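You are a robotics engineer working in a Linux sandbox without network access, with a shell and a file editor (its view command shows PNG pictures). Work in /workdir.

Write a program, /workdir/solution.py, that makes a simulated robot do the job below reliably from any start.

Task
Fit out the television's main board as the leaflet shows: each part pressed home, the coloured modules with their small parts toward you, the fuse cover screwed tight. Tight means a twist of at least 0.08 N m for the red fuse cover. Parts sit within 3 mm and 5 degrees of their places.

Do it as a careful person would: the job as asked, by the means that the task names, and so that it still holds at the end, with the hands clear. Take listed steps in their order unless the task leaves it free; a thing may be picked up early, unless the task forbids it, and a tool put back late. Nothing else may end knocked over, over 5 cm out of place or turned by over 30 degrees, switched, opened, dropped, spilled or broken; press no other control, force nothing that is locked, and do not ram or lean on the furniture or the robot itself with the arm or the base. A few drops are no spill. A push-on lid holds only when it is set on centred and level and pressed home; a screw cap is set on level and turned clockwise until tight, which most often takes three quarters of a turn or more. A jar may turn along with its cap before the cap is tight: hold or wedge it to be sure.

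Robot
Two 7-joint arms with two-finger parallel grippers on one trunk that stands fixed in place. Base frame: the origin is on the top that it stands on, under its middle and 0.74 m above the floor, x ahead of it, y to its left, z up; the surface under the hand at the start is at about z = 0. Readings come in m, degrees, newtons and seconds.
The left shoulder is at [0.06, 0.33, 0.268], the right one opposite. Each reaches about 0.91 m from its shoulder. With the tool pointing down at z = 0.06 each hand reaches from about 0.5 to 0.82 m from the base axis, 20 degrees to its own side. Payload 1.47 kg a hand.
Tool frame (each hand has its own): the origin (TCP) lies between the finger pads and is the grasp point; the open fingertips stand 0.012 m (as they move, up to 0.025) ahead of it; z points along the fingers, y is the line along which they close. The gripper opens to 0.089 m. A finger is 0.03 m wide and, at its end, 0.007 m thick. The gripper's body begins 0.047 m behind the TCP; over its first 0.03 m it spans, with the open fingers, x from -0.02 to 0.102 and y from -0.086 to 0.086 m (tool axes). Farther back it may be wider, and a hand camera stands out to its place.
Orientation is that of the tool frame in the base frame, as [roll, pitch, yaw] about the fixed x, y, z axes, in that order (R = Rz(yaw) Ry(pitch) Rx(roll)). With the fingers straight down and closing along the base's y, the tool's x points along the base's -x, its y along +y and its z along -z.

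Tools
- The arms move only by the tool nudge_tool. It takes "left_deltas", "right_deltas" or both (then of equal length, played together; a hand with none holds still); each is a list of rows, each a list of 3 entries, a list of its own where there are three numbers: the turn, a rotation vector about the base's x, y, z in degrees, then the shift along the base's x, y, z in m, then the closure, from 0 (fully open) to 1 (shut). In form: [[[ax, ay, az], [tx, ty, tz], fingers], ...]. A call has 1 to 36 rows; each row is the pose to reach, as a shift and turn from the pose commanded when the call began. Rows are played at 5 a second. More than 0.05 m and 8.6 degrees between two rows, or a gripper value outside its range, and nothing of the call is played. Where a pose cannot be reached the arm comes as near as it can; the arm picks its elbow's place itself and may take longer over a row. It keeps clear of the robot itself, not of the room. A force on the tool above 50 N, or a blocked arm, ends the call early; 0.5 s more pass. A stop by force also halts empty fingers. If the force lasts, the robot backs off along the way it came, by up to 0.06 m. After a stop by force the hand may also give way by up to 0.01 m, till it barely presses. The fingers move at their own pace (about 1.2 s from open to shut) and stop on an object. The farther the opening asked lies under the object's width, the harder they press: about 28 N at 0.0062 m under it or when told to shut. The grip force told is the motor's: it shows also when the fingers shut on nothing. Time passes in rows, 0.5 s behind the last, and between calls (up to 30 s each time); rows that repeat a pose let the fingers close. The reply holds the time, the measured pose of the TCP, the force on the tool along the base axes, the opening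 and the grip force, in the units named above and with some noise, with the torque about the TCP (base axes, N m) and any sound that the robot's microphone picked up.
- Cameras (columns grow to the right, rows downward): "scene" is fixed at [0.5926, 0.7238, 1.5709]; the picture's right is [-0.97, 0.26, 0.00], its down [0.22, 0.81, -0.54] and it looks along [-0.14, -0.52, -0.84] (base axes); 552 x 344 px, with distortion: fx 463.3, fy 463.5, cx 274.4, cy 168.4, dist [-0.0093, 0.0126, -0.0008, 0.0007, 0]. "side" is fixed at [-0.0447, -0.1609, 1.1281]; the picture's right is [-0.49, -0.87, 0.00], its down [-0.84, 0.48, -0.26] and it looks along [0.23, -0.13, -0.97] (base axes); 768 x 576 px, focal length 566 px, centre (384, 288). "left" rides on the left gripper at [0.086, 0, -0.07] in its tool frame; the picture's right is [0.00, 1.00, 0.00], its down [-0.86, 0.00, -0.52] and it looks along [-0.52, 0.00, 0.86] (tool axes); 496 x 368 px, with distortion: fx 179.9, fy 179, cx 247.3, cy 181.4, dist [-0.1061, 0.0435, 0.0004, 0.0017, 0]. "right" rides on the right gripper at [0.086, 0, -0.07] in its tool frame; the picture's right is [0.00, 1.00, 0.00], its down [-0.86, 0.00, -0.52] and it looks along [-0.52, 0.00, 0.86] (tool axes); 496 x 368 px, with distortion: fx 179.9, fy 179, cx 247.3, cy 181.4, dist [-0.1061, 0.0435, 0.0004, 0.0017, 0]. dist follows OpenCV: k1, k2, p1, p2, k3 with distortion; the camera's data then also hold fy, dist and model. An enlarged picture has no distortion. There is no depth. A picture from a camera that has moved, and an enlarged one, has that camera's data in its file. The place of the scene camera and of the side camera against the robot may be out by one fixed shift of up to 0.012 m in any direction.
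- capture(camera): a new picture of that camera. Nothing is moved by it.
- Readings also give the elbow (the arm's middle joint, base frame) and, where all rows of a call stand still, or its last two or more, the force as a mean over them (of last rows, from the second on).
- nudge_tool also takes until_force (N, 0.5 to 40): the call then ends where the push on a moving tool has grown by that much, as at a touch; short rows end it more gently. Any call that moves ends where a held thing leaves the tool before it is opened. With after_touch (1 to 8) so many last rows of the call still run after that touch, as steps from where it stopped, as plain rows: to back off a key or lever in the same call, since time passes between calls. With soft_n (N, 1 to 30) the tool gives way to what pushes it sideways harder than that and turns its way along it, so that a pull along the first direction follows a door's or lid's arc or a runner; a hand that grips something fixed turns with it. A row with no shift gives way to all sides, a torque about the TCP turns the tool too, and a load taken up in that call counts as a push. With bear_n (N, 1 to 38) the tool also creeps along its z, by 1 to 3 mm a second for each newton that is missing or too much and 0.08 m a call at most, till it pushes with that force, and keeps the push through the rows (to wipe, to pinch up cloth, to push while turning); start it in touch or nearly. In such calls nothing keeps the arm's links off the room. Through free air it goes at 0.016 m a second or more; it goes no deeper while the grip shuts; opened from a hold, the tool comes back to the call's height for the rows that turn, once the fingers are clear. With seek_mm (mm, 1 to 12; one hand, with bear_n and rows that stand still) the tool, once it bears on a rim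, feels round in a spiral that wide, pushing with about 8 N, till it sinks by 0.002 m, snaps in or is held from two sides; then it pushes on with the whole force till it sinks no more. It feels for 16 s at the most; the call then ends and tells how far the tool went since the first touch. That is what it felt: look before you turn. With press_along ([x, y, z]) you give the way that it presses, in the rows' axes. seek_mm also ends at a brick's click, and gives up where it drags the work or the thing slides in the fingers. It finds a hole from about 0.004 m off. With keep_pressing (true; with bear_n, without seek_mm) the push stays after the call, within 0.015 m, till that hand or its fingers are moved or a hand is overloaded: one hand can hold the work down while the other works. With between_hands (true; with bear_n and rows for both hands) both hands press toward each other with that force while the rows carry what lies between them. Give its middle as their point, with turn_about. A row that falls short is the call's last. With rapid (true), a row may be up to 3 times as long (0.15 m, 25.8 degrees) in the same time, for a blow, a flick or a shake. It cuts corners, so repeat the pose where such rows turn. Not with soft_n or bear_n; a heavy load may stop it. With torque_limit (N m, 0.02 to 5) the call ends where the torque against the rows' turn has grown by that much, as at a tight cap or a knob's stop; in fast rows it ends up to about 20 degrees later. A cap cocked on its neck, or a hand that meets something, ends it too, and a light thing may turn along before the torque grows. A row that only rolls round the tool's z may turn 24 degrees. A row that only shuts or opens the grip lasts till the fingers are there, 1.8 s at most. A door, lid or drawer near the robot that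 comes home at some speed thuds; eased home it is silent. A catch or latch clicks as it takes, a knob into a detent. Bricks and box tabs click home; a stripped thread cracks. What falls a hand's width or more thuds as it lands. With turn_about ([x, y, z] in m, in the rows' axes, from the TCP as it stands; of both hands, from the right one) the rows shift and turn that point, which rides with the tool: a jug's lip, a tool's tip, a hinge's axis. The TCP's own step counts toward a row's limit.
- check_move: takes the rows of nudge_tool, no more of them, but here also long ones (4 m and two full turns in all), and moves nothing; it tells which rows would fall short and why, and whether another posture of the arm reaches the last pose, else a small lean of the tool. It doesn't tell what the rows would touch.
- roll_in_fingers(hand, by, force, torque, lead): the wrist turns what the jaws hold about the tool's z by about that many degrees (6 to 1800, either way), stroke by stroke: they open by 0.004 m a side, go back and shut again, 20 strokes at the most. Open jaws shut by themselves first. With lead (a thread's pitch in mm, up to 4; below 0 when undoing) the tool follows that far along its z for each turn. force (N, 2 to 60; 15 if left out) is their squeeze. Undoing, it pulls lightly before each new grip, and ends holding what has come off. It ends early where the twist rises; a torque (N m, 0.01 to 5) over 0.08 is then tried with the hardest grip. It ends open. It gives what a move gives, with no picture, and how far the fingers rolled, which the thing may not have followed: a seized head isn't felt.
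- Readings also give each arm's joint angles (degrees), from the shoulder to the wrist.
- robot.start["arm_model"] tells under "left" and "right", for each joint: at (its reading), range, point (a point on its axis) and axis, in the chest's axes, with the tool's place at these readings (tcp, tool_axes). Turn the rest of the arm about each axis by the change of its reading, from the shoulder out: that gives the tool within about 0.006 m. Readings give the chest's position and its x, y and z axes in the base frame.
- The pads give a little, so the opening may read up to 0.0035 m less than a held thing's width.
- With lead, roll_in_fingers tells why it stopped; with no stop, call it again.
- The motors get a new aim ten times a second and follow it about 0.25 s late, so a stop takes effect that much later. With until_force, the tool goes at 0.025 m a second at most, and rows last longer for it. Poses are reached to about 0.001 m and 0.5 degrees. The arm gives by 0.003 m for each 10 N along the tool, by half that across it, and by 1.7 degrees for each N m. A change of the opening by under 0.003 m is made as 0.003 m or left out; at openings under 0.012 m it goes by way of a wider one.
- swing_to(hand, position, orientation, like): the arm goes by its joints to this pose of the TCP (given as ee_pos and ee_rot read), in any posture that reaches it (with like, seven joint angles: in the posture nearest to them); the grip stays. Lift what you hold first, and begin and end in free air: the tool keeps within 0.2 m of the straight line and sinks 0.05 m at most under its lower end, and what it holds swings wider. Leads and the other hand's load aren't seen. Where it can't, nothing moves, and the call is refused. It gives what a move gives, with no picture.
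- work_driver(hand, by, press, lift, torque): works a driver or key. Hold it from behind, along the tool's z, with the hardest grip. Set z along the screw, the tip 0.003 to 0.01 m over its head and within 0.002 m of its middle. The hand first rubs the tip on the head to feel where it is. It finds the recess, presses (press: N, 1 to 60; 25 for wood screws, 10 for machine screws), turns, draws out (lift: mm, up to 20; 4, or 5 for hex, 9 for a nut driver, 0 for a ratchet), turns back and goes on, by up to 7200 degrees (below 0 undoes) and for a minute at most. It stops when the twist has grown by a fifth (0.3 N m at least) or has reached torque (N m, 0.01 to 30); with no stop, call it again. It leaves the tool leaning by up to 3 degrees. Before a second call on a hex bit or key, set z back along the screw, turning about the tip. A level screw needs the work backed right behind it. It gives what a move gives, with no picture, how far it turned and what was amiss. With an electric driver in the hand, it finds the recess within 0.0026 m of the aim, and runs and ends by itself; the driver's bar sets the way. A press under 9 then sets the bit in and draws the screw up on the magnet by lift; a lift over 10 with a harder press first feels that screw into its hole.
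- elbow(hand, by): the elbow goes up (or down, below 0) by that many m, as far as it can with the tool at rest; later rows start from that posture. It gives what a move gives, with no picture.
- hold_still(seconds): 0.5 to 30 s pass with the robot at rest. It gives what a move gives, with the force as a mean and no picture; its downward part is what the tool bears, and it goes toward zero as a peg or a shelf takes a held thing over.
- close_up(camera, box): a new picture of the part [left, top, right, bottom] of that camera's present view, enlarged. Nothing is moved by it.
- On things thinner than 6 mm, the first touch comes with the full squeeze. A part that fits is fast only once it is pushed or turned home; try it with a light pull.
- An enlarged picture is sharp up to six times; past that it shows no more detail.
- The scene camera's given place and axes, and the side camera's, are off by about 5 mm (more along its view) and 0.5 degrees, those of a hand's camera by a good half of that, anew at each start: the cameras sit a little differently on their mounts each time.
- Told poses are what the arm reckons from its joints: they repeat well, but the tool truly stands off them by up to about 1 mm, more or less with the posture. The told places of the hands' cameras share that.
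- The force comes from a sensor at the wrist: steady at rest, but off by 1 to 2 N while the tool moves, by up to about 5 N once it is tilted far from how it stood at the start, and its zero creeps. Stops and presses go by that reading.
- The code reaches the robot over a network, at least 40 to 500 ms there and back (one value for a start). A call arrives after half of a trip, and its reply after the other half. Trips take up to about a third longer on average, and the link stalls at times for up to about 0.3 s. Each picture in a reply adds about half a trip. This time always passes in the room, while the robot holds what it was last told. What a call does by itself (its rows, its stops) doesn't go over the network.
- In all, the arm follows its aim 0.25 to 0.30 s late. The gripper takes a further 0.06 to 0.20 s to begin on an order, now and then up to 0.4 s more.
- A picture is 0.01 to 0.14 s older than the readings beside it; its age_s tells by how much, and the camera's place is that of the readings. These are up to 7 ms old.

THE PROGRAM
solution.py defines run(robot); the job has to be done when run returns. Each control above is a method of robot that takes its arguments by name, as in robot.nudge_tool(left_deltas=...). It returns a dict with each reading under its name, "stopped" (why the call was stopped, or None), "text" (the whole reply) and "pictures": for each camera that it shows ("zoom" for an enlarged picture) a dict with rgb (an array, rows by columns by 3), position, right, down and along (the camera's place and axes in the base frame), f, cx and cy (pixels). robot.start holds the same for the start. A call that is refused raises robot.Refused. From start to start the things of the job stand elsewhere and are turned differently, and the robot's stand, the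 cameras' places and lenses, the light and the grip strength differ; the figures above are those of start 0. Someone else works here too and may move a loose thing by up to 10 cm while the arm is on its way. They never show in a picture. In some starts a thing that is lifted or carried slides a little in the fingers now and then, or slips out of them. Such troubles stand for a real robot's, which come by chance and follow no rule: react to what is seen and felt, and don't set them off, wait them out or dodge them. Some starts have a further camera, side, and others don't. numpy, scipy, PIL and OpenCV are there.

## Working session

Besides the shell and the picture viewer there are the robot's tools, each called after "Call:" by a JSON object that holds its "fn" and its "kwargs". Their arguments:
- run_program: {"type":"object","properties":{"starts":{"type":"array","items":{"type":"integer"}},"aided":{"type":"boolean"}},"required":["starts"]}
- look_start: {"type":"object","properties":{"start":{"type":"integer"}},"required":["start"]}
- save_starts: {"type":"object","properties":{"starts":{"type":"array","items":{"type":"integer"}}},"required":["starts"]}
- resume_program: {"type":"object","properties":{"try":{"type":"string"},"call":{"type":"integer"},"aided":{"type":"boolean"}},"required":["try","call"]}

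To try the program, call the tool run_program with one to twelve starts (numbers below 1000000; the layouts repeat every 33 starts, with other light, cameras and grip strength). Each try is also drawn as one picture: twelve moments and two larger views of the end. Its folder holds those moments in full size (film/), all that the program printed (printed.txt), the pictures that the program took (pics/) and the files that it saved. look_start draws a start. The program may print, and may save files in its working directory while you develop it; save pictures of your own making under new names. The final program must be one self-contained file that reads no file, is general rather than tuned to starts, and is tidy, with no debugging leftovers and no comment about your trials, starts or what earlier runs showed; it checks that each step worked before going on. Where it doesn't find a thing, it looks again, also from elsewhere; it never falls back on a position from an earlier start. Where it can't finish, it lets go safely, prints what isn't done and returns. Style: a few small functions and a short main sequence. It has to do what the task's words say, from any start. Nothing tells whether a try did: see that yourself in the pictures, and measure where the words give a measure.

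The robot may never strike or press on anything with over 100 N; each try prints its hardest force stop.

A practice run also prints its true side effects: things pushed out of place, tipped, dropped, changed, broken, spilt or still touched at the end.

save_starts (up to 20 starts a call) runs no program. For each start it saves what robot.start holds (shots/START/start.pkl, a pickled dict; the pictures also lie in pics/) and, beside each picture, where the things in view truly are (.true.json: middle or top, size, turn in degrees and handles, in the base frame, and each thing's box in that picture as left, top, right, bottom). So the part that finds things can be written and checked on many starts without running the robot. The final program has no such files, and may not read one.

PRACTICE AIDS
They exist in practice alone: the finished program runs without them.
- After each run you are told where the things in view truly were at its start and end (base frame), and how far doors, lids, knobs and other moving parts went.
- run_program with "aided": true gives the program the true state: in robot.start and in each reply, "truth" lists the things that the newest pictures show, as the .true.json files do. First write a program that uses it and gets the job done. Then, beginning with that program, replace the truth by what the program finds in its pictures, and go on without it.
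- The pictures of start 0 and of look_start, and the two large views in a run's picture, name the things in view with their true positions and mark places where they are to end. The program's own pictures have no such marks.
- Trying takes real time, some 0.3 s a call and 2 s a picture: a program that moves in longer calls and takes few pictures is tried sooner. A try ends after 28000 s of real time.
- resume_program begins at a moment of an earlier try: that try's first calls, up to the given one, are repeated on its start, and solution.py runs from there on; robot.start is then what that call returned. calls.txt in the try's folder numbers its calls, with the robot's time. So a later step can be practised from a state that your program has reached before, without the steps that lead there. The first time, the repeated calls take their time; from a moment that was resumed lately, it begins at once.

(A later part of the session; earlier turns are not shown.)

```bash
cd /workdir && cat src/25_clearance* src/30_vision*
```

```text
# ---------------------------------------------------------------- keeping clear

FAR, SAFE, LINK_MARGIN, ARMS_APART = 40 * MM, 12 * MM, 8 * MM, 14 * MM
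LEVER = np.radians([0.65, 0.65, 0.5, 0.55, 0.3, 0.28, 0.12])        # about how far a degree moves the hand
PARKED = np.array([0.0, -20, 0, 68, 0, 122, 0])
EASY = np.array([90, 70, 90, 150, 175, 175, 175])
STAND = [drum(UNKNOWN, 100, (0, 78)), block(UNKNOWN, (-105, 78), 66, (72, 135)),
         block(UNKNOWN, (-260, 20), 220, (780, 1300)),
         *(solid for y in (-330, 330) for solid in (drum(UNKNOWN, 128, (0, 12), at=(60, y)),
                                                    block(UNKNOWN, (-40, 60), 60, (0, 55), at=(0, y))))]
MAST = beads((-12, 0, 140), (-190, 0, 800), 38)
OPEN_HAND = hand_balls(WIDEST)
# The robot keeps its hands, which it takes for open ones, this far from the feet of its arms.
KEEP_OUT = np.vstack([balls for y in (-330, 330)
                      for balls in (beads((76, y, 54), (59, y, 139), 63), beads((60, y, 150), (60, y, 270), 55))])


class Obstacles:
    """Boxes round the solids of (solids, pose) bodies, and balls."""

    def __init__(self, bodies, balls):
        boxes = [(T @ pose(solid.middle), solid.half, 0.0) for solids, T in bodies for solid in solids]
        boxes += [(pose(ball[:3]), np.zeros(3), ball[3]) for ball in balls]
        frames, self.half, self.radius = (np.array(column) for column in zip(*boxes))
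        self.middle, self.axes = frames[:, :3, 3], frames[:, :3, :3]
        extent = (np.abs(self.axes) @ self.half[..., None])[..., 0] + self.radius[:, None] + FAR
        self.low, self.high = self.middle - extent, self.middle + extent

    def gaps(self, centres, radii):
        """The least clearance of each row of balls, FAR at most."""
        centres = np.ascontiguousarray(centres.transpose(0, 2, 1))
        low, high = (centres - radii).min(2), (centres + radii).max(2)
        row, box = np.nonzero(((low[:, None] < self.high) & (high[:, None] > self.low)).all(2))
        local = self.axes[box].transpose(0, 2, 1) @ (centres[row] - self.middle[box, :, None])
        out = np.abs(local) - self.half[box, :, None]
        distance = np.sqrt((np.maximum(out, 0) ** 2).sum(1)) + np.minimum(out.max(1), 0)
        gaps = np.full(len(centres), FAR)
        np.minimum.at(gaps, row, (distance - radii).min(1) - self.radius[box])
        return gaps

    def hand_gaps(self, poses, hand):
        poses = np.asarray(poses)
        return np.minimum(*(self.gaps(balls[:, :3] @ poses[:, :3, :3].transpose(0, 2, 1) + poses[:, None, :3, 3], balls[:, 3])
                            for balls in (hand[hand[:, 3] > 0], hand[hand[:, 3] == 0])))

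    def link_gaps(self, side, joints, hand):
        """Clearance of the links from these obstacles, and of the links and the hand from one another."""
        hand = hand[(hand[:, 3] > 0) | (np.arange(len(hand)) % 9 == 0)]
        centres = arm_balls(side, joints, hand)
        radii, link = np.r_[LINK_BALLS[:, 3], hand[:, 3]], np.r_[LINK_OF, np.full(len(hand), 7)]
        a, b = np.nonzero((link - link[:, None] >= 3) | ((link == 7) & (link[:, None] == 5)))
        room = radii[a] + radii[b] + 14 * MM * (link[a] < 5)
        own = (np.linalg.norm(centres[:, a] - centres[:, b], axis=2) - room).min(1)
        limbs = (link >= 2) & (link < 7)
        return np.minimum(own, self.gaps(centres[:, limbs], radii[limbs] + LINK_MARGIN))

    def arm_gaps(self, side, joints, hand):
        tools = links(side, joints)[:, 7] @ TOOL
        return np.min([self.link_gaps(side, joints, hand), self.hand_gaps(tools, hand),
                       ARM_FEET.hand_gaps(tools, OPEN_HAND)], axis=0)


ARM_FEET = Obstacles([], KEEP_OUT)


def stride(a, b):
    return np.linalg.norm((b - a) * LEVER, axis=-1)


def find_way(side, start, goal, hand, obstacles, rng, detour=False):
    """Postures to pass through from start to goal with straight moves of the joints, or None."""
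    def gaps(joints):
        return obstacles.arm_gaps(side, joints, hand)

    def free(a, b):
        line = np.linspace(a, b, 3 + int(stride(a, b) / (12 * MM)))
        need = np.minimum(SAFE, np.minimum(*(gap - 2 * MM + 0.1 * stride(end, line) for end, gap in ends)))
        return all((gaps(line[part]) >= need[part]).all() for part in np.s_[::4, :])

    ends = list(zip((start, goal), gaps(np.array([start, goal]))))
    if not detour and free(start, goal):
        return [goal]
    for scatter in (20, 35, 55):
        share = rng.choice([0, 0.25, 0.5, 0.75, 1], (160, 1))
        raised = rng.random((160, 1)) * scatter / 55
        nodes = (start + share * (goal - start)) * (1 - raised) + raised * PARKED
        nodes = np.clip(nodes + rng.normal(size=nodes.shape) * scatter * 0.6, LOWEST + 8, HIGHEST - 8)
        nodes = nodes[(nodes[:, 1] > -55) & ((links(side, nodes)[:, 7] @ TOOL)[:, 0, 3] > 0.15)]
        nodes = np.vstack([start, goal, nodes[gaps(nodes) > 2 * SAFE][:60]])
        length, checked = stride(nodes[:, None], nodes) + 0.1, set()
        length[:2, :2] = 0
        for _ in range(80):
            before = dijkstra(length, indices=1, return_predecessors=True)[1]
            way = [0]
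            while way[-1] > 1 or len(way) == 1:
                way.append(before[way[-1]])
            if way[-1] < 0:
                break
            for a, b in zip(way, way[1:]):
                if (a, b) not in checked and not free(nodes[a], nodes[b]):
                    length[a, b] = length[b, a] = 0
                    break
                checked.add((a, b))
            else:
                return list(nodes[way[1:]])
    return None


def reachable(side, poses, hand, obstacles, near):
    """The best posture for moving straight through the tool poses: (cost, joints at the first), or None."""
    room = ARM_FEET.hand_gaps(poses, OPEN_HAND).min()
    if room < 1 * MM:
        return None
    rows = np.array([postures(side, T) for T in poses])
    rows = rows[:, (rows[..., 5] > 10).all(0) & (stride(rows[:-1], rows[1:]) < 0.3).all(0)]
    slack = np.minimum(rows - LOWEST, HIGHEST - rows).min((0, 2))
    elbows = links(side, rows[-1])[:, 3, 2] @ np.r_[ELBOW, 1]
    cost = (0.5 * stride(near, rows[0]) + 0.02 * np.maximum(20 - slack, 0) + 2 * (0.56 - elbows)
            + 0.01 * np.maximum(45 - rows[..., 3].min(0), 0) + 0.01 * np.maximum(np.abs(rows[0]) - EASY, 0).sum(1)
            + 0.2 * np.maximum(rows[..., 3].max(0) - 170, 0))
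    for some in np.split(np.argsort(cost), [6]):
        if len(some):
            gap = np.min([obstacles.link_gaps(side, joints[some], hand) for joints in rows], 0)
            total = np.where(gap < 4 * MM, np.inf, cost[some] + 15 * np.maximum(0.025 - gap, 0))
            if total.min() < np.inf:
                return total.min() + 60 * max(0, 0.02 - room), rows[0, some[total.argmin()]]
    return None
# ---------------------------------------------------------------- pictures

def sample(image, pixels):
    return cv2.remap(image, pixels.astype(np.float32), None, cv2.INTER_LINEAR, borderMode=cv2.BORDER_REPLICATE)


class View:
    """An enlarged (so undistorted) picture, the pose of its camera and the robot's limbs that may be in it."""

    def __init__(self, picture, arm, limbs):
        axes = Rotation.from_matrix(np.column_stack([picture[k] for k in ("right", "down", "along")]))
        self.told = pose(picture["position"] + arm.offset, axes.as_matrix())
        self.pose, self.wood, self.limbs = self.told @ arm.mount, arm.wood, limbs
        self.f, self.centre = picture["f"], np.array([picture["cx"], picture["cy"]])
        self.rgb = picture["rgb"].astype(np.float32)
        self.size = np.array(self.rgb.shape[1::-1])
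        self.columns, self.rows = self.size // 2        # of the grid on which colours are judged
        self.grid = np.stack(np.meshgrid(np.arange(self.columns), np.arange(self.rows)), -1) * 2 + 0.5

    @property
    def eye(self):
        return self.pose[:3, 3]

    @cached_property
    def slopes(self):
        level = cv2.GaussianBlur(np.log(self.rgb + 25), (0, 0), 0.8)
        return [cv2.Scharr(level, -1, *order, scale=1 / 32) for order in ((1, 0), (0, 1))]

    @cached_property
    def tones(self):
        """Brightness, red against green and green against blue on the grid, as logarithms."""
        return np.log(sample(self.rgb, self.grid).reshape(-1, 3) + 10) @ [[1 / 3, 1, 0], [1 / 3, -1, 1], [1 / 3, 0, -1]]

    @cached_property
    def likeness(self):
        """How well each colour suits each point of the grid: 0 for the best one, down to -4."""
        tones = (self.tones - self.wood).T.astype(np.float32, order="C")

        def chance(shade):
            off = sum(((tone - mean) / width) ** 2 for tone, mean, width in zip(tones, shade, shade[3:]))
            return (1 + off / 7) ** -5 / math.prod(shade[3:])

        chances = np.array([sum(map(chance, shades)) / len(shades) for shades in PALETTE.values()])
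        return np.vstack([np.log(chances / chances.max(0) + 0.02), np.full_like(tones[0], -0.7)])

    def project(self, points):
        local = apply(inverse(self.pose), points)
        return local[..., :2] / np.maximum(local[..., 2:], 1e-6) * self.f + self.centre

    def rays(self):
        flat = (self.grid.reshape(-1, 2) - self.centre) / self.f
        return np.c_[flat, np.ones(len(flat))] @ self.pose[:3, :3].T

    def shows(self, points, border):
        pixels = self.project(points)
        return ((pixels > border) & (pixels < self.size - 1 - border)).all(-1)


class Sight:
    """A view, the depth that the known bodies have in it and how well they explain its colours."""

    def __init__(self, view, bodies):
        self.view, self.rays = view, view.rays()
        self.depth, self.colour = np.full(len(self.rays), 10.0), np.full(len(self.rays), UNKNOWN)
        self.add(view.limbs + bodies)

    def add(self, bodies):
        depth, colour = cast(bodies, self.view.eye, self.rays)
        self.colour, self.depth = np.where(depth < self.depth, colour, self.colour), np.minimum(depth, self.depth)
        self.__dict__.pop("explained", None)

    @cached_property
    def explained(self):
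        colours = self.colour.astype(np.uint8).reshape(self.view.rows, -1)
        borders = cv2.morphologyEx(colours, cv2.MORPH_GRADIENT, np.ones((3, 3), np.uint8)).ravel() > 0
        like = np.take_along_axis(self.view.likeness, self.colour[None], 0)[0]
        return np.where(borders | (self.colour == PAPER), np.maximum(like, -0.7), like)

    def spots(self, points):
        """The grid's index for points in the camera's axes (x, y, z first), and whether they are in plain view."""
        view, depth = self.view, np.maximum(points[2], 1e-3)
        column, row = (((points[k] / depth * view.f + view.centre[k] + 0.5) / 2).astype(np.int32) for k in (0, 1))
        inside = (column > 1) & (column < view.columns - 2) & (row > 1) & (row < view.rows - 2)
        index = (row * view.columns + column) * inside
        return index, inside & (depth < self.depth[index] + 3 * MM)

    def sees(self, points):
        return self.spots(apply(inverse(self.view.pose), points).T)[1]

    def judge(self, skin, poses):
        """For each pose: how much better than the known bodies the skin explains the view, and its area in view."""
        local = (inverse(self.view.pose) @ poses)[:, :3].astype(np.float32)
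        points = np.c_[skin.points, np.ones(len(skin.points))].T.astype(np.float32)
        index, seen = self.spots(local.transpose(1, 0, 2) @ points)
        to_eye = -unit(np.einsum("nij,ni->nj", local[:, :, :3], local[:, :, 3]))
        mirrors = (skin.colours == METAL) & (poses[:, 2, :3] @ skin.normals.T < 0.5)
        area = np.maximum(to_eye @ skin.normals.T, 0) * (seen & ~mirrors) * skin.area / MM ** 2
        return np.array([(area * (self.view.likeness[skin.colours, index] - self.explained[index])).sum(1), area.sum(1)])


class Edges:
    """A model's edge points that a sight shows, and the steps in the picture within so many mm across them."""

    def __init__(self, sight, solids, T, reach, body=()):
        view = self.view = sight.view
        eye = apply(inverse(T), view.eye)
        point, inset, along, contour = (np.concatenate(a) for a in zip(*(solid.outline(eye) for solid in solids)))
        keep = np.flatnonzero(sight.sees(apply(T, point)))
        depth, _ = cast([([*solids, *body], np.eye(4))], eye, point[keep] - eye)
        keep = keep[(1 - depth) * np.linalg.norm(point[keep] - eye, axis=1) < 0.3 * MM]
        self.points, self.weight = (point + inset)[keep], np.where(contour[keep], 1.0, 0.5)
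        if len(keep):
            self.width = max(2, round(reach * MM * view.f / np.linalg.norm(self.points - eye, axis=1).mean()))
            self.search(apply(T, self.points), along[keep] @ T[:3, :3].T)

    def search(self, points, along):
        self.pixels = self.view.project(points)
        tangent = unit(self.view.project(points + along * 0.1 * MM) - self.pixels)
        self.normal = tangent[:, ::-1] * [1, -1]
        offsets = np.arange(-self.width - 1, self.width + 2)
        lines = self.pixels[:, None] + offsets[:, None] * self.normal[:, None]
        du, dv = (sum(sample(image, lines + k * tangent[:, None]) for k in (-2, 0, 2)) / 3 for image in self.view.slopes)
        across, lengthwise = (((du * way[:, :1, None] + dv * way[:, 1:, None]) ** 2).sum(2)
                              for way in (self.normal, tangent))
        step = np.sqrt(np.maximum(across - 3 * lengthwise, 0))
        before, here, after = step[:, :-2], step[:, 1:-1], step[:, 2:]
        peak = (here > before) & (here >= after)
        self.where = offsets[1:-1] + peak * 0.5 * (before - after) / np.minimum(before - 2 * here + after, -1e-9)
        self.strength = peak * here ** 2 / (here ** 2 + 0.03 ** 2)

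    def pull(self, T, narrow):
        """The normal equations that draw the pose to the nearest steps, and how much of the edges has one."""
        view, world, sigma = self.view, apply(T, self.points), max(0.7, narrow * self.width)
        now = view.project(world)
        miss = self.where - ((now - self.pixels) * self.normal).sum(1, keepdims=True)
        share = self.strength * np.exp(-0.5 * (miss / sigma) ** 2)
        support = share.sum(1)
        miss = (share * miss).sum(1) / (support + 1e-9)
        trust = self.weight * support / (support + 0.15) / (2 * sigma) ** 2
        gradient = np.c_[self.normal * view.f, -(self.normal * (now - view.centre)).sum(1)] @ view.pose[:3, :3].T
        gradient /= (world - view.eye) @ view.pose[:3, 2:3]
        jacobian = np.c_[gradient, np.cross(world - T[:3, 3], gradient)]
        return jacobian.T @ (jacobian * trust[:, None]), jacobian.T @ (miss * trust), self.weight @ share.max(1)


def edges_in(sights, *model):
    return [edges for sight in sights if len((edges := Edges(sight, *model)).points)]


def align(solids, T, sights, leeway, reaches=(3, 1.5, 0.8)):
    """Move a model onto the edges in the sights; returns its pose and the share of its edges that was found."""
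    prior, stiffness = T, np.linalg.inv(leeway @ leeway.T)
    for reach in reaches:
        groups = edges_in(sights, solids, T, reach)
        if not groups:
            return T, 0.0
        for narrow in (0.6, 0.45, 0.35, 0.3, 0.3):
            matrix, pull, found = map(sum, zip(*(edges.pull(T, narrow) for edges in groups)))
            T = displaced(T, np.linalg.solve(matrix + stiffness, pull + stiffness @ step_between(T, prior)))
    return T, found / (sum(edges.weight.sum() for edges in groups) + 3)


def solve_mount(views, seen, board):
    """The camera's mount and the board's pose that best explain where each view has seen the board."""
    marks = lattice((-0.09, 0, 0.09), (-0.16, -0.05, 0.05, 0.16), (0.034,))
    leeway = np.r_[spread(3, 0.3).diagonal(), spread([50, 50, 0.5], [0.05, 0.05, 5]).diagonal()]

    def bearings(camera, T):
        return unit(apply(inverse(camera) @ T, marks))

    def misses(x):
        mount, T = displaced(np.eye(4), x[:6]), displaced(board, x[6:])
        errors = [bearings(view.told @ mount, T) - bearings(view.pose, where) for view, where in zip(views, seen)]
        return np.r_[np.ravel(errors) / 0.003, x / leeway]

    x = least_squares(misses, np.zeros(12), x_scale=leeway).x
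    return displaced(np.eye(4), x[:6]), displaced(board, x[6:])
```

```bash
cd /workdir && cat src/35_search* src/40_motion* src/50_cell*
```

```text
# ---------------------------------------------------------------- finding things

RNG = np.random.default_rng(0)
WELL_SEEN, BARELY_SEEN = 0.52, 0.28       # shares of a model's edges that are found in pictures
UPRIGHT, LYING, UPSIDE_DOWN = [np.eye(4)], [turn(Y, 90), turn(Y, -90), turn(X, 90)], [turn(X, 180)]
ANY_REST = UPRIGHT + LYING + UPSIDE_DOWN
QUARTER_TURNS = [pose(axes=axes) for axes in Rotation.create_group("O").as_matrix().round()]
BENCH_SKIN, BOARD_SKIN, LEAFLET_SKIN = Skin(FRAME + TRAYS, 1500), Skin(BOARD, 9000), Skin(LEAFLET, 600)


def judge(skin, poses, sights):
    return sum(sight.judge(skin, poses) for sight in sights)


def climb(skin, poses, sights, leeway, keeps=(32, 20, 14, 10, 8, 8, 6, 6)):
    """Shake the best of the poses, ever more gently, toward the colours in the sights; the best come first."""
    gains = np.concatenate([judge(skin, poses[k:k + 400], sights)[0] for k in range(0, len(poses), 400)])
    for stage, keep in enumerate(keeps):
        trials = np.repeat(poses[np.argsort(-gains)[:keep]], 14, axis=0)
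        steps = RNG.normal(size=(len(trials), 6)) @ leeway.T * 0.78 ** stage
        steps[::14] = 0
        turns = Rotation.from_rotvec(steps[:, 3:]).as_matrix()
        arms = trials[:, :3, :3] @ skin.points.mean(0)
        trials[:, :3, 3] += steps[:, :3] + arms - np.einsum("nij,nj->ni", turns, arms)
        trials[:, :3, :3] = turns @ trials[:, :3, :3]
        gains = judge(skin, trials, sights)[0].reshape(-1, 14)
        poses, gains = trials[gains.argmax(1) + np.arange(0, len(trials), 14)], gains.max(1)
    return poses[np.argsort(-gains)]


def resting(kind, feet, rests, step=15):
    """The poses in which a part rests over points of the floor, at every so many degrees of heading."""
    ways = [pose(((kind.middle - kind.corners) @ rest[2, :3]).max() * Z) @ turn(Z, yaw) @ rest @ pose(-kind.middle)
            for rest in rests for yaw in range(0, 360, step)]
    return np.concatenate([pose(foot) @ np.array(ways) for foot in feet])


def floor_under(bodies, points):
    """The points dropped onto the bodies, and the colour that each lands on."""
    eye = np.array([0.3, -0.1, 100.0])
    rays = points * [1, 1, 0] - eye
    depth, colour = cast(bodies, eye, rays)
    return eye + rays * np.minimum(depth, 2)[:, None], colour


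def hot_spots(kind, floor, sight, count):
    """The points of the floor over which the sight shows most of the part's colours."""
    size, heights = np.sqrt(kind.bulk) * MM, np.array([kind.half[0], *kind.half[2] * np.array([1, 1.8])])
    view, probes = sight.view, (floor + heights[:, None, None] * Z).reshape(-1, 3)
    colours = [colour for colour in PALETTE if np.mean(kind.skin.colours == colour) > 0.2]
    width = max(2, round(0.35 * size * view.f / np.median(sight.depth)))
    gain = cv2.blur((view.likeness[colours].max(0) - sight.explained).reshape(view.rows, -1), (width, width))
    index, seen = sight.spots(apply(inverse(view.pose), probes).T)
    found, heat = [], (seen * gain.ravel()[index]).reshape(3, -1).max(0)
    while len(found) < count and heat.max(initial=0) > 0.5:
        found.append(floor[heat.argmax()])
        heat[np.linalg.norm(floor - found[-1], axis=1) < 30 * MM] = 0
    return found


def pick_out(kinds, floor, sight, rests, visited):
    """The plainest sign of a part of these kinds over the floor's points, away from the visited places; or None."""
    best, found = 40, None
    for place in visited:
        floor = floor[np.linalg.norm(floor[:, :2] - place[:2], axis=1) > 15 * MM]
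    for kind in kinds:
        for foot in hot_spots(kind, floor, sight, 2):
            T = climb(kind.skin, resting(kind, [foot], rests), [sight], spread([6, 6, 1], [0, 0, 12]))[0]
            gain, area = sight.judge(kind.skin, T[None])[:, 0]
            if gain - 0.8 * area > best and all(np.linalg.norm(apply(T, kind.middle) - place) > 15 * MM for place in visited):
                best, found = gain - 0.8 * area, Part(kind, T)
    return found


@cache
def twins(kind):
    """The distinct turns after which a part, or its main solid, fills about the same space."""
    found = [np.eye(4)]
    for box, twist in itertools.product((kind, kind.solids[0]), QUARTER_TURNS):
        twin = pose(box.middle) @ twist @ pose(-box.middle)
        apart = np.abs(np.array(found)[:, None] @ kind.spins - twin)[..., 2 * kind.round:].max((2, 3))
        if apart.min() > 3 * MM and np.abs(np.abs(twist[:3, :3]) @ box.half - box.half).max() < 3.1 * MM:
            found.append(twin)
    return np.array(found)


def sunk(kind, T):
    """How many mm of a part would be under the bench's top."""
    return max(0, -apply(T, kind.corners)[:, 2].min() / MM)


def merit(kind, T, support, sights):
    """How likely a pose is: by the share of its edges that was found, its colours, its marks and how it rests."""
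    gain, area = judge(kind.skin, T[None], sights)[:, 0]
    marks = edges_in(sights, kind.marks, T, 1.0, kind.solids) if kind.marks else []
    shown = sum(edges.pull(T, 0.6)[2] - 0.3 * edges.weight.sum() for edges in marks)
    return (4 * support + gain / (0.5 * area + 0.5 * len(sights) * kind.bulk)
            + 2 * shown / (sum(edges.weight.sum() for edges in marks) + 8)
            + 0.6 * (np.abs(T[2, :3]).max() > 0.9995) - 0.3 * max(0, sunk(kind, T) - 2))


def colours_agree(kind, T, sights):
    gain, area = judge(kind.skin, T[None], sights)[:, 0]
    return gain >= 0.3 * area - 100


def unspun(kind, T, like):
    """The pose, with a round part turned about its axis so that its y lies as in the other pose."""
    x = unit(np.cross(like[:3, 1], T[:3, 2]))
    return pose(T[:3, 3], np.column_stack([x, np.cross(T[:3, 2], x), T[:3, 2]])) if kind.round else T


def plumb(kind, T):
    """The pose turned about the part's middle so that its steepest axis is vertical."""
    axis = T[:3, np.abs(T[2, :3]).argmax()]
    return displaced(T @ pose(kind.middle), np.r_[0, 0, 0, np.cross(axis, Z) / axis[2]]) @ pose(-kind.middle)


def pinpoint(kind, guesses, sights, tumbled=False):
    """The pose of a part in close sights, from guesses at it, and the share of its edges that was found."""
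    if tumbled:
        middle = apply(guesses[0], kind.middle)
        guesses = np.array([pose(middle, axes) @ pose(-kind.middle) for axes in Rotation.random(600, RNG).as_matrix()])
    leeway = spread(6, 15) if tumbled else spread([6, 6, 3], [4, 4, 12])
    poses = climb(kind.skin, guesses, sights, leeway, keeps=(60, 40, 24, 16, 12, 10, 8, 8, 6))

    def best_of(starts):
        fits = [align(kind.solids, T, sights, spread(4, 8)) for T in starts]
        fits += [align(kind.solids, plumb(kind, T), sights, spread(4, [0.1, 0.1, 8])) for T, _ in fits]
        return max(fits, key=lambda fit: merit(kind, *fit, sights))

    T, support = best_of(best_of([*poses[:4], guesses[0]])[0] @ twins(kind))
    if kind is FUSE and T[2, 2] < 0:
        T = T @ pose(2 * kind.middle) @ turn(X, 180)
    level = np.cross(T[:3, 2], Z if abs(T[2, 2]) < 0.95 else X)
    return unspun(kind, T, pose(axes=np.column_stack([X, level, Z]))), support


def grounded(kind, T, support, floor, sights):
    """The pose, slid along the line of sight till the part rests at the floor's height, if it fits as well there."""
    ray = apply(T, kind.middle) - sights[0].view.eye
    slid = pose(ray * (floor - apply(T, kind.corners)[:, 2].min()) / ray[2]) @ T
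    fit = align(kind.solids, slid, sights, spread([3, 3, 0.4], [0.5, 0.5, 3]))
    return fit if fit[1] > support - 0.03 else (T, support)


def recognise(kinds, guess, feet, sights):
    """The part, of one of the kinds, that close sights show where the guess is or over the feet; or None."""
    starts = {kind: np.concatenate([guess.pose[None], resting(kind, feet, ANY_REST)]) for kind in kinds}
    gains = {kind: judge(kind.skin, climb(kind.skin, poses, sights, spread([6, 6, 3], [4, 4, 12])), sights)[0].max()
             for kind, poses in starts.items()}
    most, fits = max(*gains.values(), 1), []

    def score(fit):
        return merit(*fit, sights) + 3 * judge(fit[0].skin, fit[1][None], sights)[0, 0] / most

    for tumbled in (False, True):
        fits += [(kind, *pinpoint(kind, starts[kind], sights, tumbled))
                 for kind in sorted(kinds, key=gains.get)[-3:] if gains[kind] > 0.5 * most]
        if not fits:
            return None
        kind, T, support = max(fits, key=score)
        if support > WELL_SEEN:
            break
    T, support = grounded(kind, T, support, feet[0][2], sights)
    gain, area = judge(kind.skin, T[None], sights)[:, 0]
    plain = gain > max(0.8 * area, 0.7 * len(sights) * kind.bulk) and support + 0.1 * min(3, gain / area) > WELL_SEEN
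    return Part(kind, T) if plain and sunk(kind, T) < 4 else None


def find_board(sights):
    """The board with its trays, anywhere before the robot."""
    headings = np.array([turn(Z, yaw) for yaw in range(-24, 25, 8)])
    poses = np.concatenate([pose(at) @ headings for at in lattice(np.arange(0.15, 0.6, 0.025), np.arange(-0.6, 0.5, 0.025))])
    T = climb(BENCH_SKIN, poses, sights, spread([10, 10, 0], [0, 0, 3]), keeps=(8, 6, 4, 3, 2, 2, 2, 2, 1))[0]
    return align(BOARD + TRAYS, T, sights, spread([8, 8, 0], [0, 0, 2]), (8, 4))


def find_leaflet(board, sights):
    """The leaflet behind the board, in its own leaning frame."""
    places = lattice(np.arange(0.1, 0.35, 0.03), np.arange(-0.3, 0.31, 0.03))
    T = climb(LEAFLET_SKIN, np.array([board @ pose(at) @ LEAFLET_LEAN for at in places]), sights,
              spread([10, 10, 0], [0, 0, 3]), keeps=(8, 6, 4, 3, 2, 2))[0]
    return max((align(LEAFLET, pose(back * board[:3, 0]) @ T, sights, spread([20, 20, 0], [0, 0, 5]), (20, 10, 5, 3))
                for back in np.arange(-0.12, 0.121, 0.02)), key=lambda fit: fit[1])
# ---------------------------------------------------------------- moving an arm

class Setback(Exception):
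    """A step didn't go as planned."""


class NoWay(Setback):
    """No clear way was found for an arm."""


class Arm:
    def __init__(self, robot, side):
        self.robot, self.side = robot, side
        self.mount = np.eye(4)      # the camera's true pose from its told one
        self.offset = np.zeros(3)   # the hand's true place from its told one
        self.wood = np.zeros(3)     # the tone of the bench in its camera
        self.closure, self.snapped = 0.0, False
        self.part = self.grasp = None
        self.barred = []            # tool poses that the robot wouldn't go to
        self.read(robot.start)

    def read(self, reply):
        def reading(name):
            return np.array(reply[f"{self.side}_{name}"], float)

        axes = Rotation.from_euler("xyz", reading("ee_rot"), degrees=True).as_matrix()
        self.tcp = pose(reading("ee_pos") + self.offset, axes)
        self.joints = reading("joint angles") * SENSE[self.side]
        self.force, self.opening = reading("contact_force"), float(reading("opening"))
        self.stopped = reply.get("stopped")
        self.snapped |= any(line.startswith("heard") and "snap" in line for line in reply.get("text", "").split("\n"))
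        return reply

    def call(self, control, **arguments):
        self.stopped = None
        try:
            reply = self.read(getattr(self.robot, control)(**arguments))
        except self.robot.Refused as refusal:
            raise Setback(f"{control} was refused: {refusal}") from None
        if self.part and self.opening < 0.4 * self.grasp.width:
            lost, self.part = self.part, None
            raise Setback(f"the {lost.kind.name} slipped out of the fingers")
        return reply

    def hand(self):
        """The balls of the gripper and of what it holds."""
        if not self.part:
            return hand_balls(self.opening)
        return hand_balls(self.opening, apply(inverse(self.grasp.tool), self.part.kind.skin.points[::5]))

    def play(self, steps, **options):
        rows = [[np.degrees(step[3:]).tolist(), step[:3].tolist(), self.closure] for step in steps]
        self.call("nudge_tool", **{f"{self.side}_deltas": rows}, **options)

    def shift(self, by):
        """Move by so much and come to rest, so that the force reads true."""
        self.play([np.r_[by, 0, 0, 0]] * 3)

    def slide(self, goal, pace=25 * MM, **options):
        """Go straight to the goal, so far a row."""
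        step = step_between(self.tcp, goal)
        count = int(np.clip(np.ceil(max(np.linalg.norm(step[:3]) / pace, np.degrees(np.linalg.norm(step[3:])) / 6)), 1, 35))
        self.play([step * min(1, row / count) for row in range(1, count + 2)], **options)

    def feel_way(self, goal, force=8):
        """Go to the goal through what should be free air."""
        self.slide(goal, until_force=force)
        if self.stopped:
            raise Setback(f"the {self.side} hand met something: {self.stopped}")
        if np.linalg.norm(self.tcp[:3, 3] - goal[:3, 3]) > 4 * MM:
            self.barred.append(goal)
            raise Setback(f"the {self.side} hand fell short")

    def shuns(self, T):
        steps = (step_between(T, other) for other in self.barred)
        return any(np.linalg.norm(step[:2]) < 25 * MM and np.linalg.norm(step[3:]) < 0.4 for step in steps)

    def set_opening(self, opening):
        self.closure = float(np.clip(1 - opening / WIDEST, 0, 1))
        self.play([np.zeros(6)])

    def swing(self, joints):
        """One straight move of the joints; it fails unless the whole arm arrives."""
        goal = tool_pose(self.side, joints)
        self.call("swing_to", hand=self.side, position=goal[:3, 3].tolist(), like=(joints * SENSE[self.side]).tolist(),
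                  orientation=Rotation.from_matrix(goal[:3, :3]).as_euler("xyz", degrees=True).tolist())
        misses = np.linalg.norm(np.subtract(*arm_balls(self.side, np.array([joints, self.joints]), BODY_BALLS)), axis=1)
        if self.stopped or misses[-1] > 12 * MM or misses.max() > 45 * MM:
            raise Setback(f"the {self.side} arm didn't arrive: {self.stopped}")

    def hops(self, goal, least):
        """Split a straight move of the joints till the tool's place and tilt change evenly in each piece.

        The robot keeps to the straight move only then.
        """
        for count in range(least, 12):
            line = np.linspace(self.joints, goal, 8 * count + 1)
            tools = links(self.side, line)[:, 7] @ TOOL
            path = np.c_[tools[:, :3, 3], tools[:, 2, :3]]
            even = np.concatenate([np.linspace(a, b, 9)[:-1] for a, b in zip(path[::8], path[8::8])])
            stray, tilt = (even - path[:-1])[:, :3], angle(unit(even[:, 3:]), path[:-1, 3:])
            if np.linalg.norm(stray, axis=1).max() < 0.1 and stray[:, 2].max() < 0.035 and tilt.max() < 4:
                break
        return line[8::8]

    def picture(self, points=None):
        """An enlarged picture that takes in the points, or the whole view."""
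        lens = self.robot.start["pictures"][self.side]
        size = np.array(lens["rgb"].shape[1::-1])
        low, high = np.zeros(2), size
        if points is not None:
            local = apply(inverse(self.tcp @ CAMERA @ self.mount), points)
            flat = np.clip(local[:, :2] / np.maximum(local[:, 2:], 0.01), -1.4, 1.4)
            bulge = np.polyval([*lens["dist"][1::-1], 1], (flat ** 2).sum(1, keepdims=True))
            pixels = flat * bulge * lens["f"] + [lens["cx"], lens["cy"]]
            low = np.clip(pixels.min(0), 0, size - 20)
            high = np.clip(pixels.max(0), low + 20, size)
        return self.robot.close_up(camera=self.side, box=np.round([*low, *high]).astype(int).tolist())["pictures"]["zoom"]
# ---------------------------------------------------------------- the work cell

CRUISE = 95 * MM        # between jobs the hands and their loads keep above this
ATTITUDES = np.array([turn(Z, yaw) @ DOWN @ turn(Y, lean) for lean in (0, 18, -18, 36, -36) for yaw in range(0, 360, 30)])
VIEW_CHANGES = sorted(itertools.product((0, 25, -25, 50, -50, 90, -90, 180), (1, 0.6, 0.2), (0, 0.06, 0.14)),
                      key=lambda change: abs(change[0]) / 60 + 2 * (1 - change[1]) + 6 * change[2])


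def backed_off(T, height):
    """The tool raised by that much on the line along which its open fingers pass a part."""
    way, raised = Z - T[..., 2:3, 1] * T[..., :3, 1], T.copy()
    raised[..., :3, 3] += way * height / way[..., 2:]
    return raised


def aloft(T, hand):
    """The tool raised until all of the hand is at cruising height."""
    return backed_off(T, max(0, CRUISE + SAFE + 3 * MM - (apply(T, hand[:, :3])[:, 2] - hand[:, 3]).min()))


class Cell:
    """The two arms and what is known of the things round them."""

    def __init__(self, robot):
        self.arms = [Arm(robot, side) for side in SHOULDER]
        self.board = self.leaflet = None
        self.parts = []
        self.hints = []                 # places near which a part was lost
        self.busy = self.arms[0]        # the arm that was last at work

    def other(self, arm):
        return self.arms[arm is self.arms[0]]

    def loose(self, kind=None):
        return [part for part in self.parts if not part.home and kind in (None, part.kind)]

    def forget(self, part):
        if part in self.parts:
            self.parts.remove(part)
            self.hints = [part.middle, self.busy.tcp[:3, 3]]

    def fixtures(self):
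        if self.leaflet is None:
            return [(STAND, np.eye(4)), ([block(WOOD, 4000, 4000, (-40, 0))], np.eye(4))]
        return [(STAND, np.eye(4)), (TABLE + SURROUNDS + TRAYS + NESTS + BOARD, self.board), (LEAFLET, self.leaflet)]

    def bodies(self, *but):
        return self.fixtures() + [(part.kind.solids, part.pose) for part in self.parts if part not in but]

    def hulls(self, but=None):
        return [([part.kind.hull], part.pose) for part in self.parts if part is not but]

    def obstacles(self, arm, bodies, other_at=PARKED):
        hand = OPEN_HAND[OPEN_HAND[:, 3] > 0]
        radii = np.r_[LINK_BALLS[:, 3], hand[:, 3]] + ARMS_APART
        balls = np.c_[arm_balls(self.other(arm).side, other_at[None], hand)[0], radii]
        return Obstacles(self.fixtures() + bodies, np.vstack([MAST, balls]))

    def airspace(self, arm, other_at=PARKED):
        return self.obstacles(arm, [([block(UNKNOWN, 4000, 4000, (0, CRUISE / MM))], np.eye(4))], other_at)

    def rise(self, arm, **options):
        goal = aloft(arm.tcp, arm.hand())
        if goal[2, 3] > arm.tcp[2, 3] + 6 * MM:
            arm.slide(goal, **options)
            if arm.stopped:
                raise Setback(f"the {arm.side} hand is caught: {arm.stopped}")

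    def park(self, arm):
        if stride(arm.joints, PARKED) > 0.03:
            self.travel(arm, PARKED)

    def travel(self, arm, goal):
        """Swing the arm to the goal posture along a clear way, with the other arm out of it."""
        self.rise(arm)
        if goal is not PARKED:
            self.park(self.other(arm))
            self.busy = arm
        if stride(arm.joints, goal) < 5 * MM:
            return
        airspace, trouble = self.airspace(arm, self.other(arm).joints), "no clear way"
        for attempt in range(6):
            way, held = find_way(arm.side, arm.joints, goal, arm.hand(), airspace, RNG, attempt > 1), arm.part
            try:
                for corner in way or []:
                    for hop in arm.hops(corner, least=1 + attempt % 3):
                        arm.swing(hop)
                if way:
                    return
            except Setback as setback:
                if arm.stopped or arm.part is not held:
                    raise
                trouble = setback
        arm.barred.append(tool_pose(arm.side, goal))
        raise NoWay(f"the {arm.side} arm can't get there: {trouble}")

    def view(self, arm, points=None):
        robot = [body for each in self.arms for body in limbs(each.side, each.joints, each.tcp, each.opening)]
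        return View(arm.picture(points), arm, robot)

    def viewpoints(self, arm, target, eye):
        """The (cost, posture) options from which the arm's camera, at eye, has the target in clear view."""
        airspace = self.airspace(arm)
        poses = ATTITUDES[angle((ATTITUDES @ CAMERA)[:, :3, :3] @ unit(Z - 0.3 * Y), unit(target - eye)) < 17]
        poses[:, :3, 3] = eye - poses[:, :3, :3] @ CAMERA[:3, 3]
        for T in poses[(airspace.hand_gaps(poses, OPEN_HAND) > SAFE) & (poses[:, 0, 3] > 0.03)]:
            option = not arm.shuns(T) and reachable(arm.side, [T], OPEN_HAND, airspace, arm.joints)
            if option and option[0] - 0.5 * stride(arm.joints, option[1]) < 0.7:
                if cast(limbs(arm.side, option[1], T, WIDEST), eye, around(target, 10 * MM) - eye)[0].min() > 1:
                    yield option[0] + angle(T[:3, 2], -Z) / 200, option[1]

    def face(self, target, heading, slant, distance, arms=None, unlike=()):
        """Bring a camera to look down at the target from about that compass heading and slant; returns its arm.

        The view differs well from those from the points unlike.
        """
        arms = arms or sorted(self.arms, key=lambda arm: np.linalg.norm(SHOULDER[arm.side] - target)
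                              - min(0.15, stride(arm.joints, PARKED)))
        bodies = self.bodies()
        for swerve, share, farther in VIEW_CHANGES:
            eye = target + (distance + farther) * (turn(Z, heading + swerve) @ turn(Y, slant * share))[:3, 2]
            fresh = all(angle(unit(eye - target), unit(point - target)) > 29 for point in unlike)
            if fresh and eye[0] > -0.02 and cast(bodies, eye, (target - eye)[None])[0][0] > 0.97:
                for arm in arms:
                    if options := list(itertools.islice(self.viewpoints(arm, target, eye), 5)):
                        with suppress(NoWay):
                            self.travel(arm, min(options, key=lambda option: option[0])[1])
                            arm.set_opening(WIDEST)
                            return arm
        return None
```

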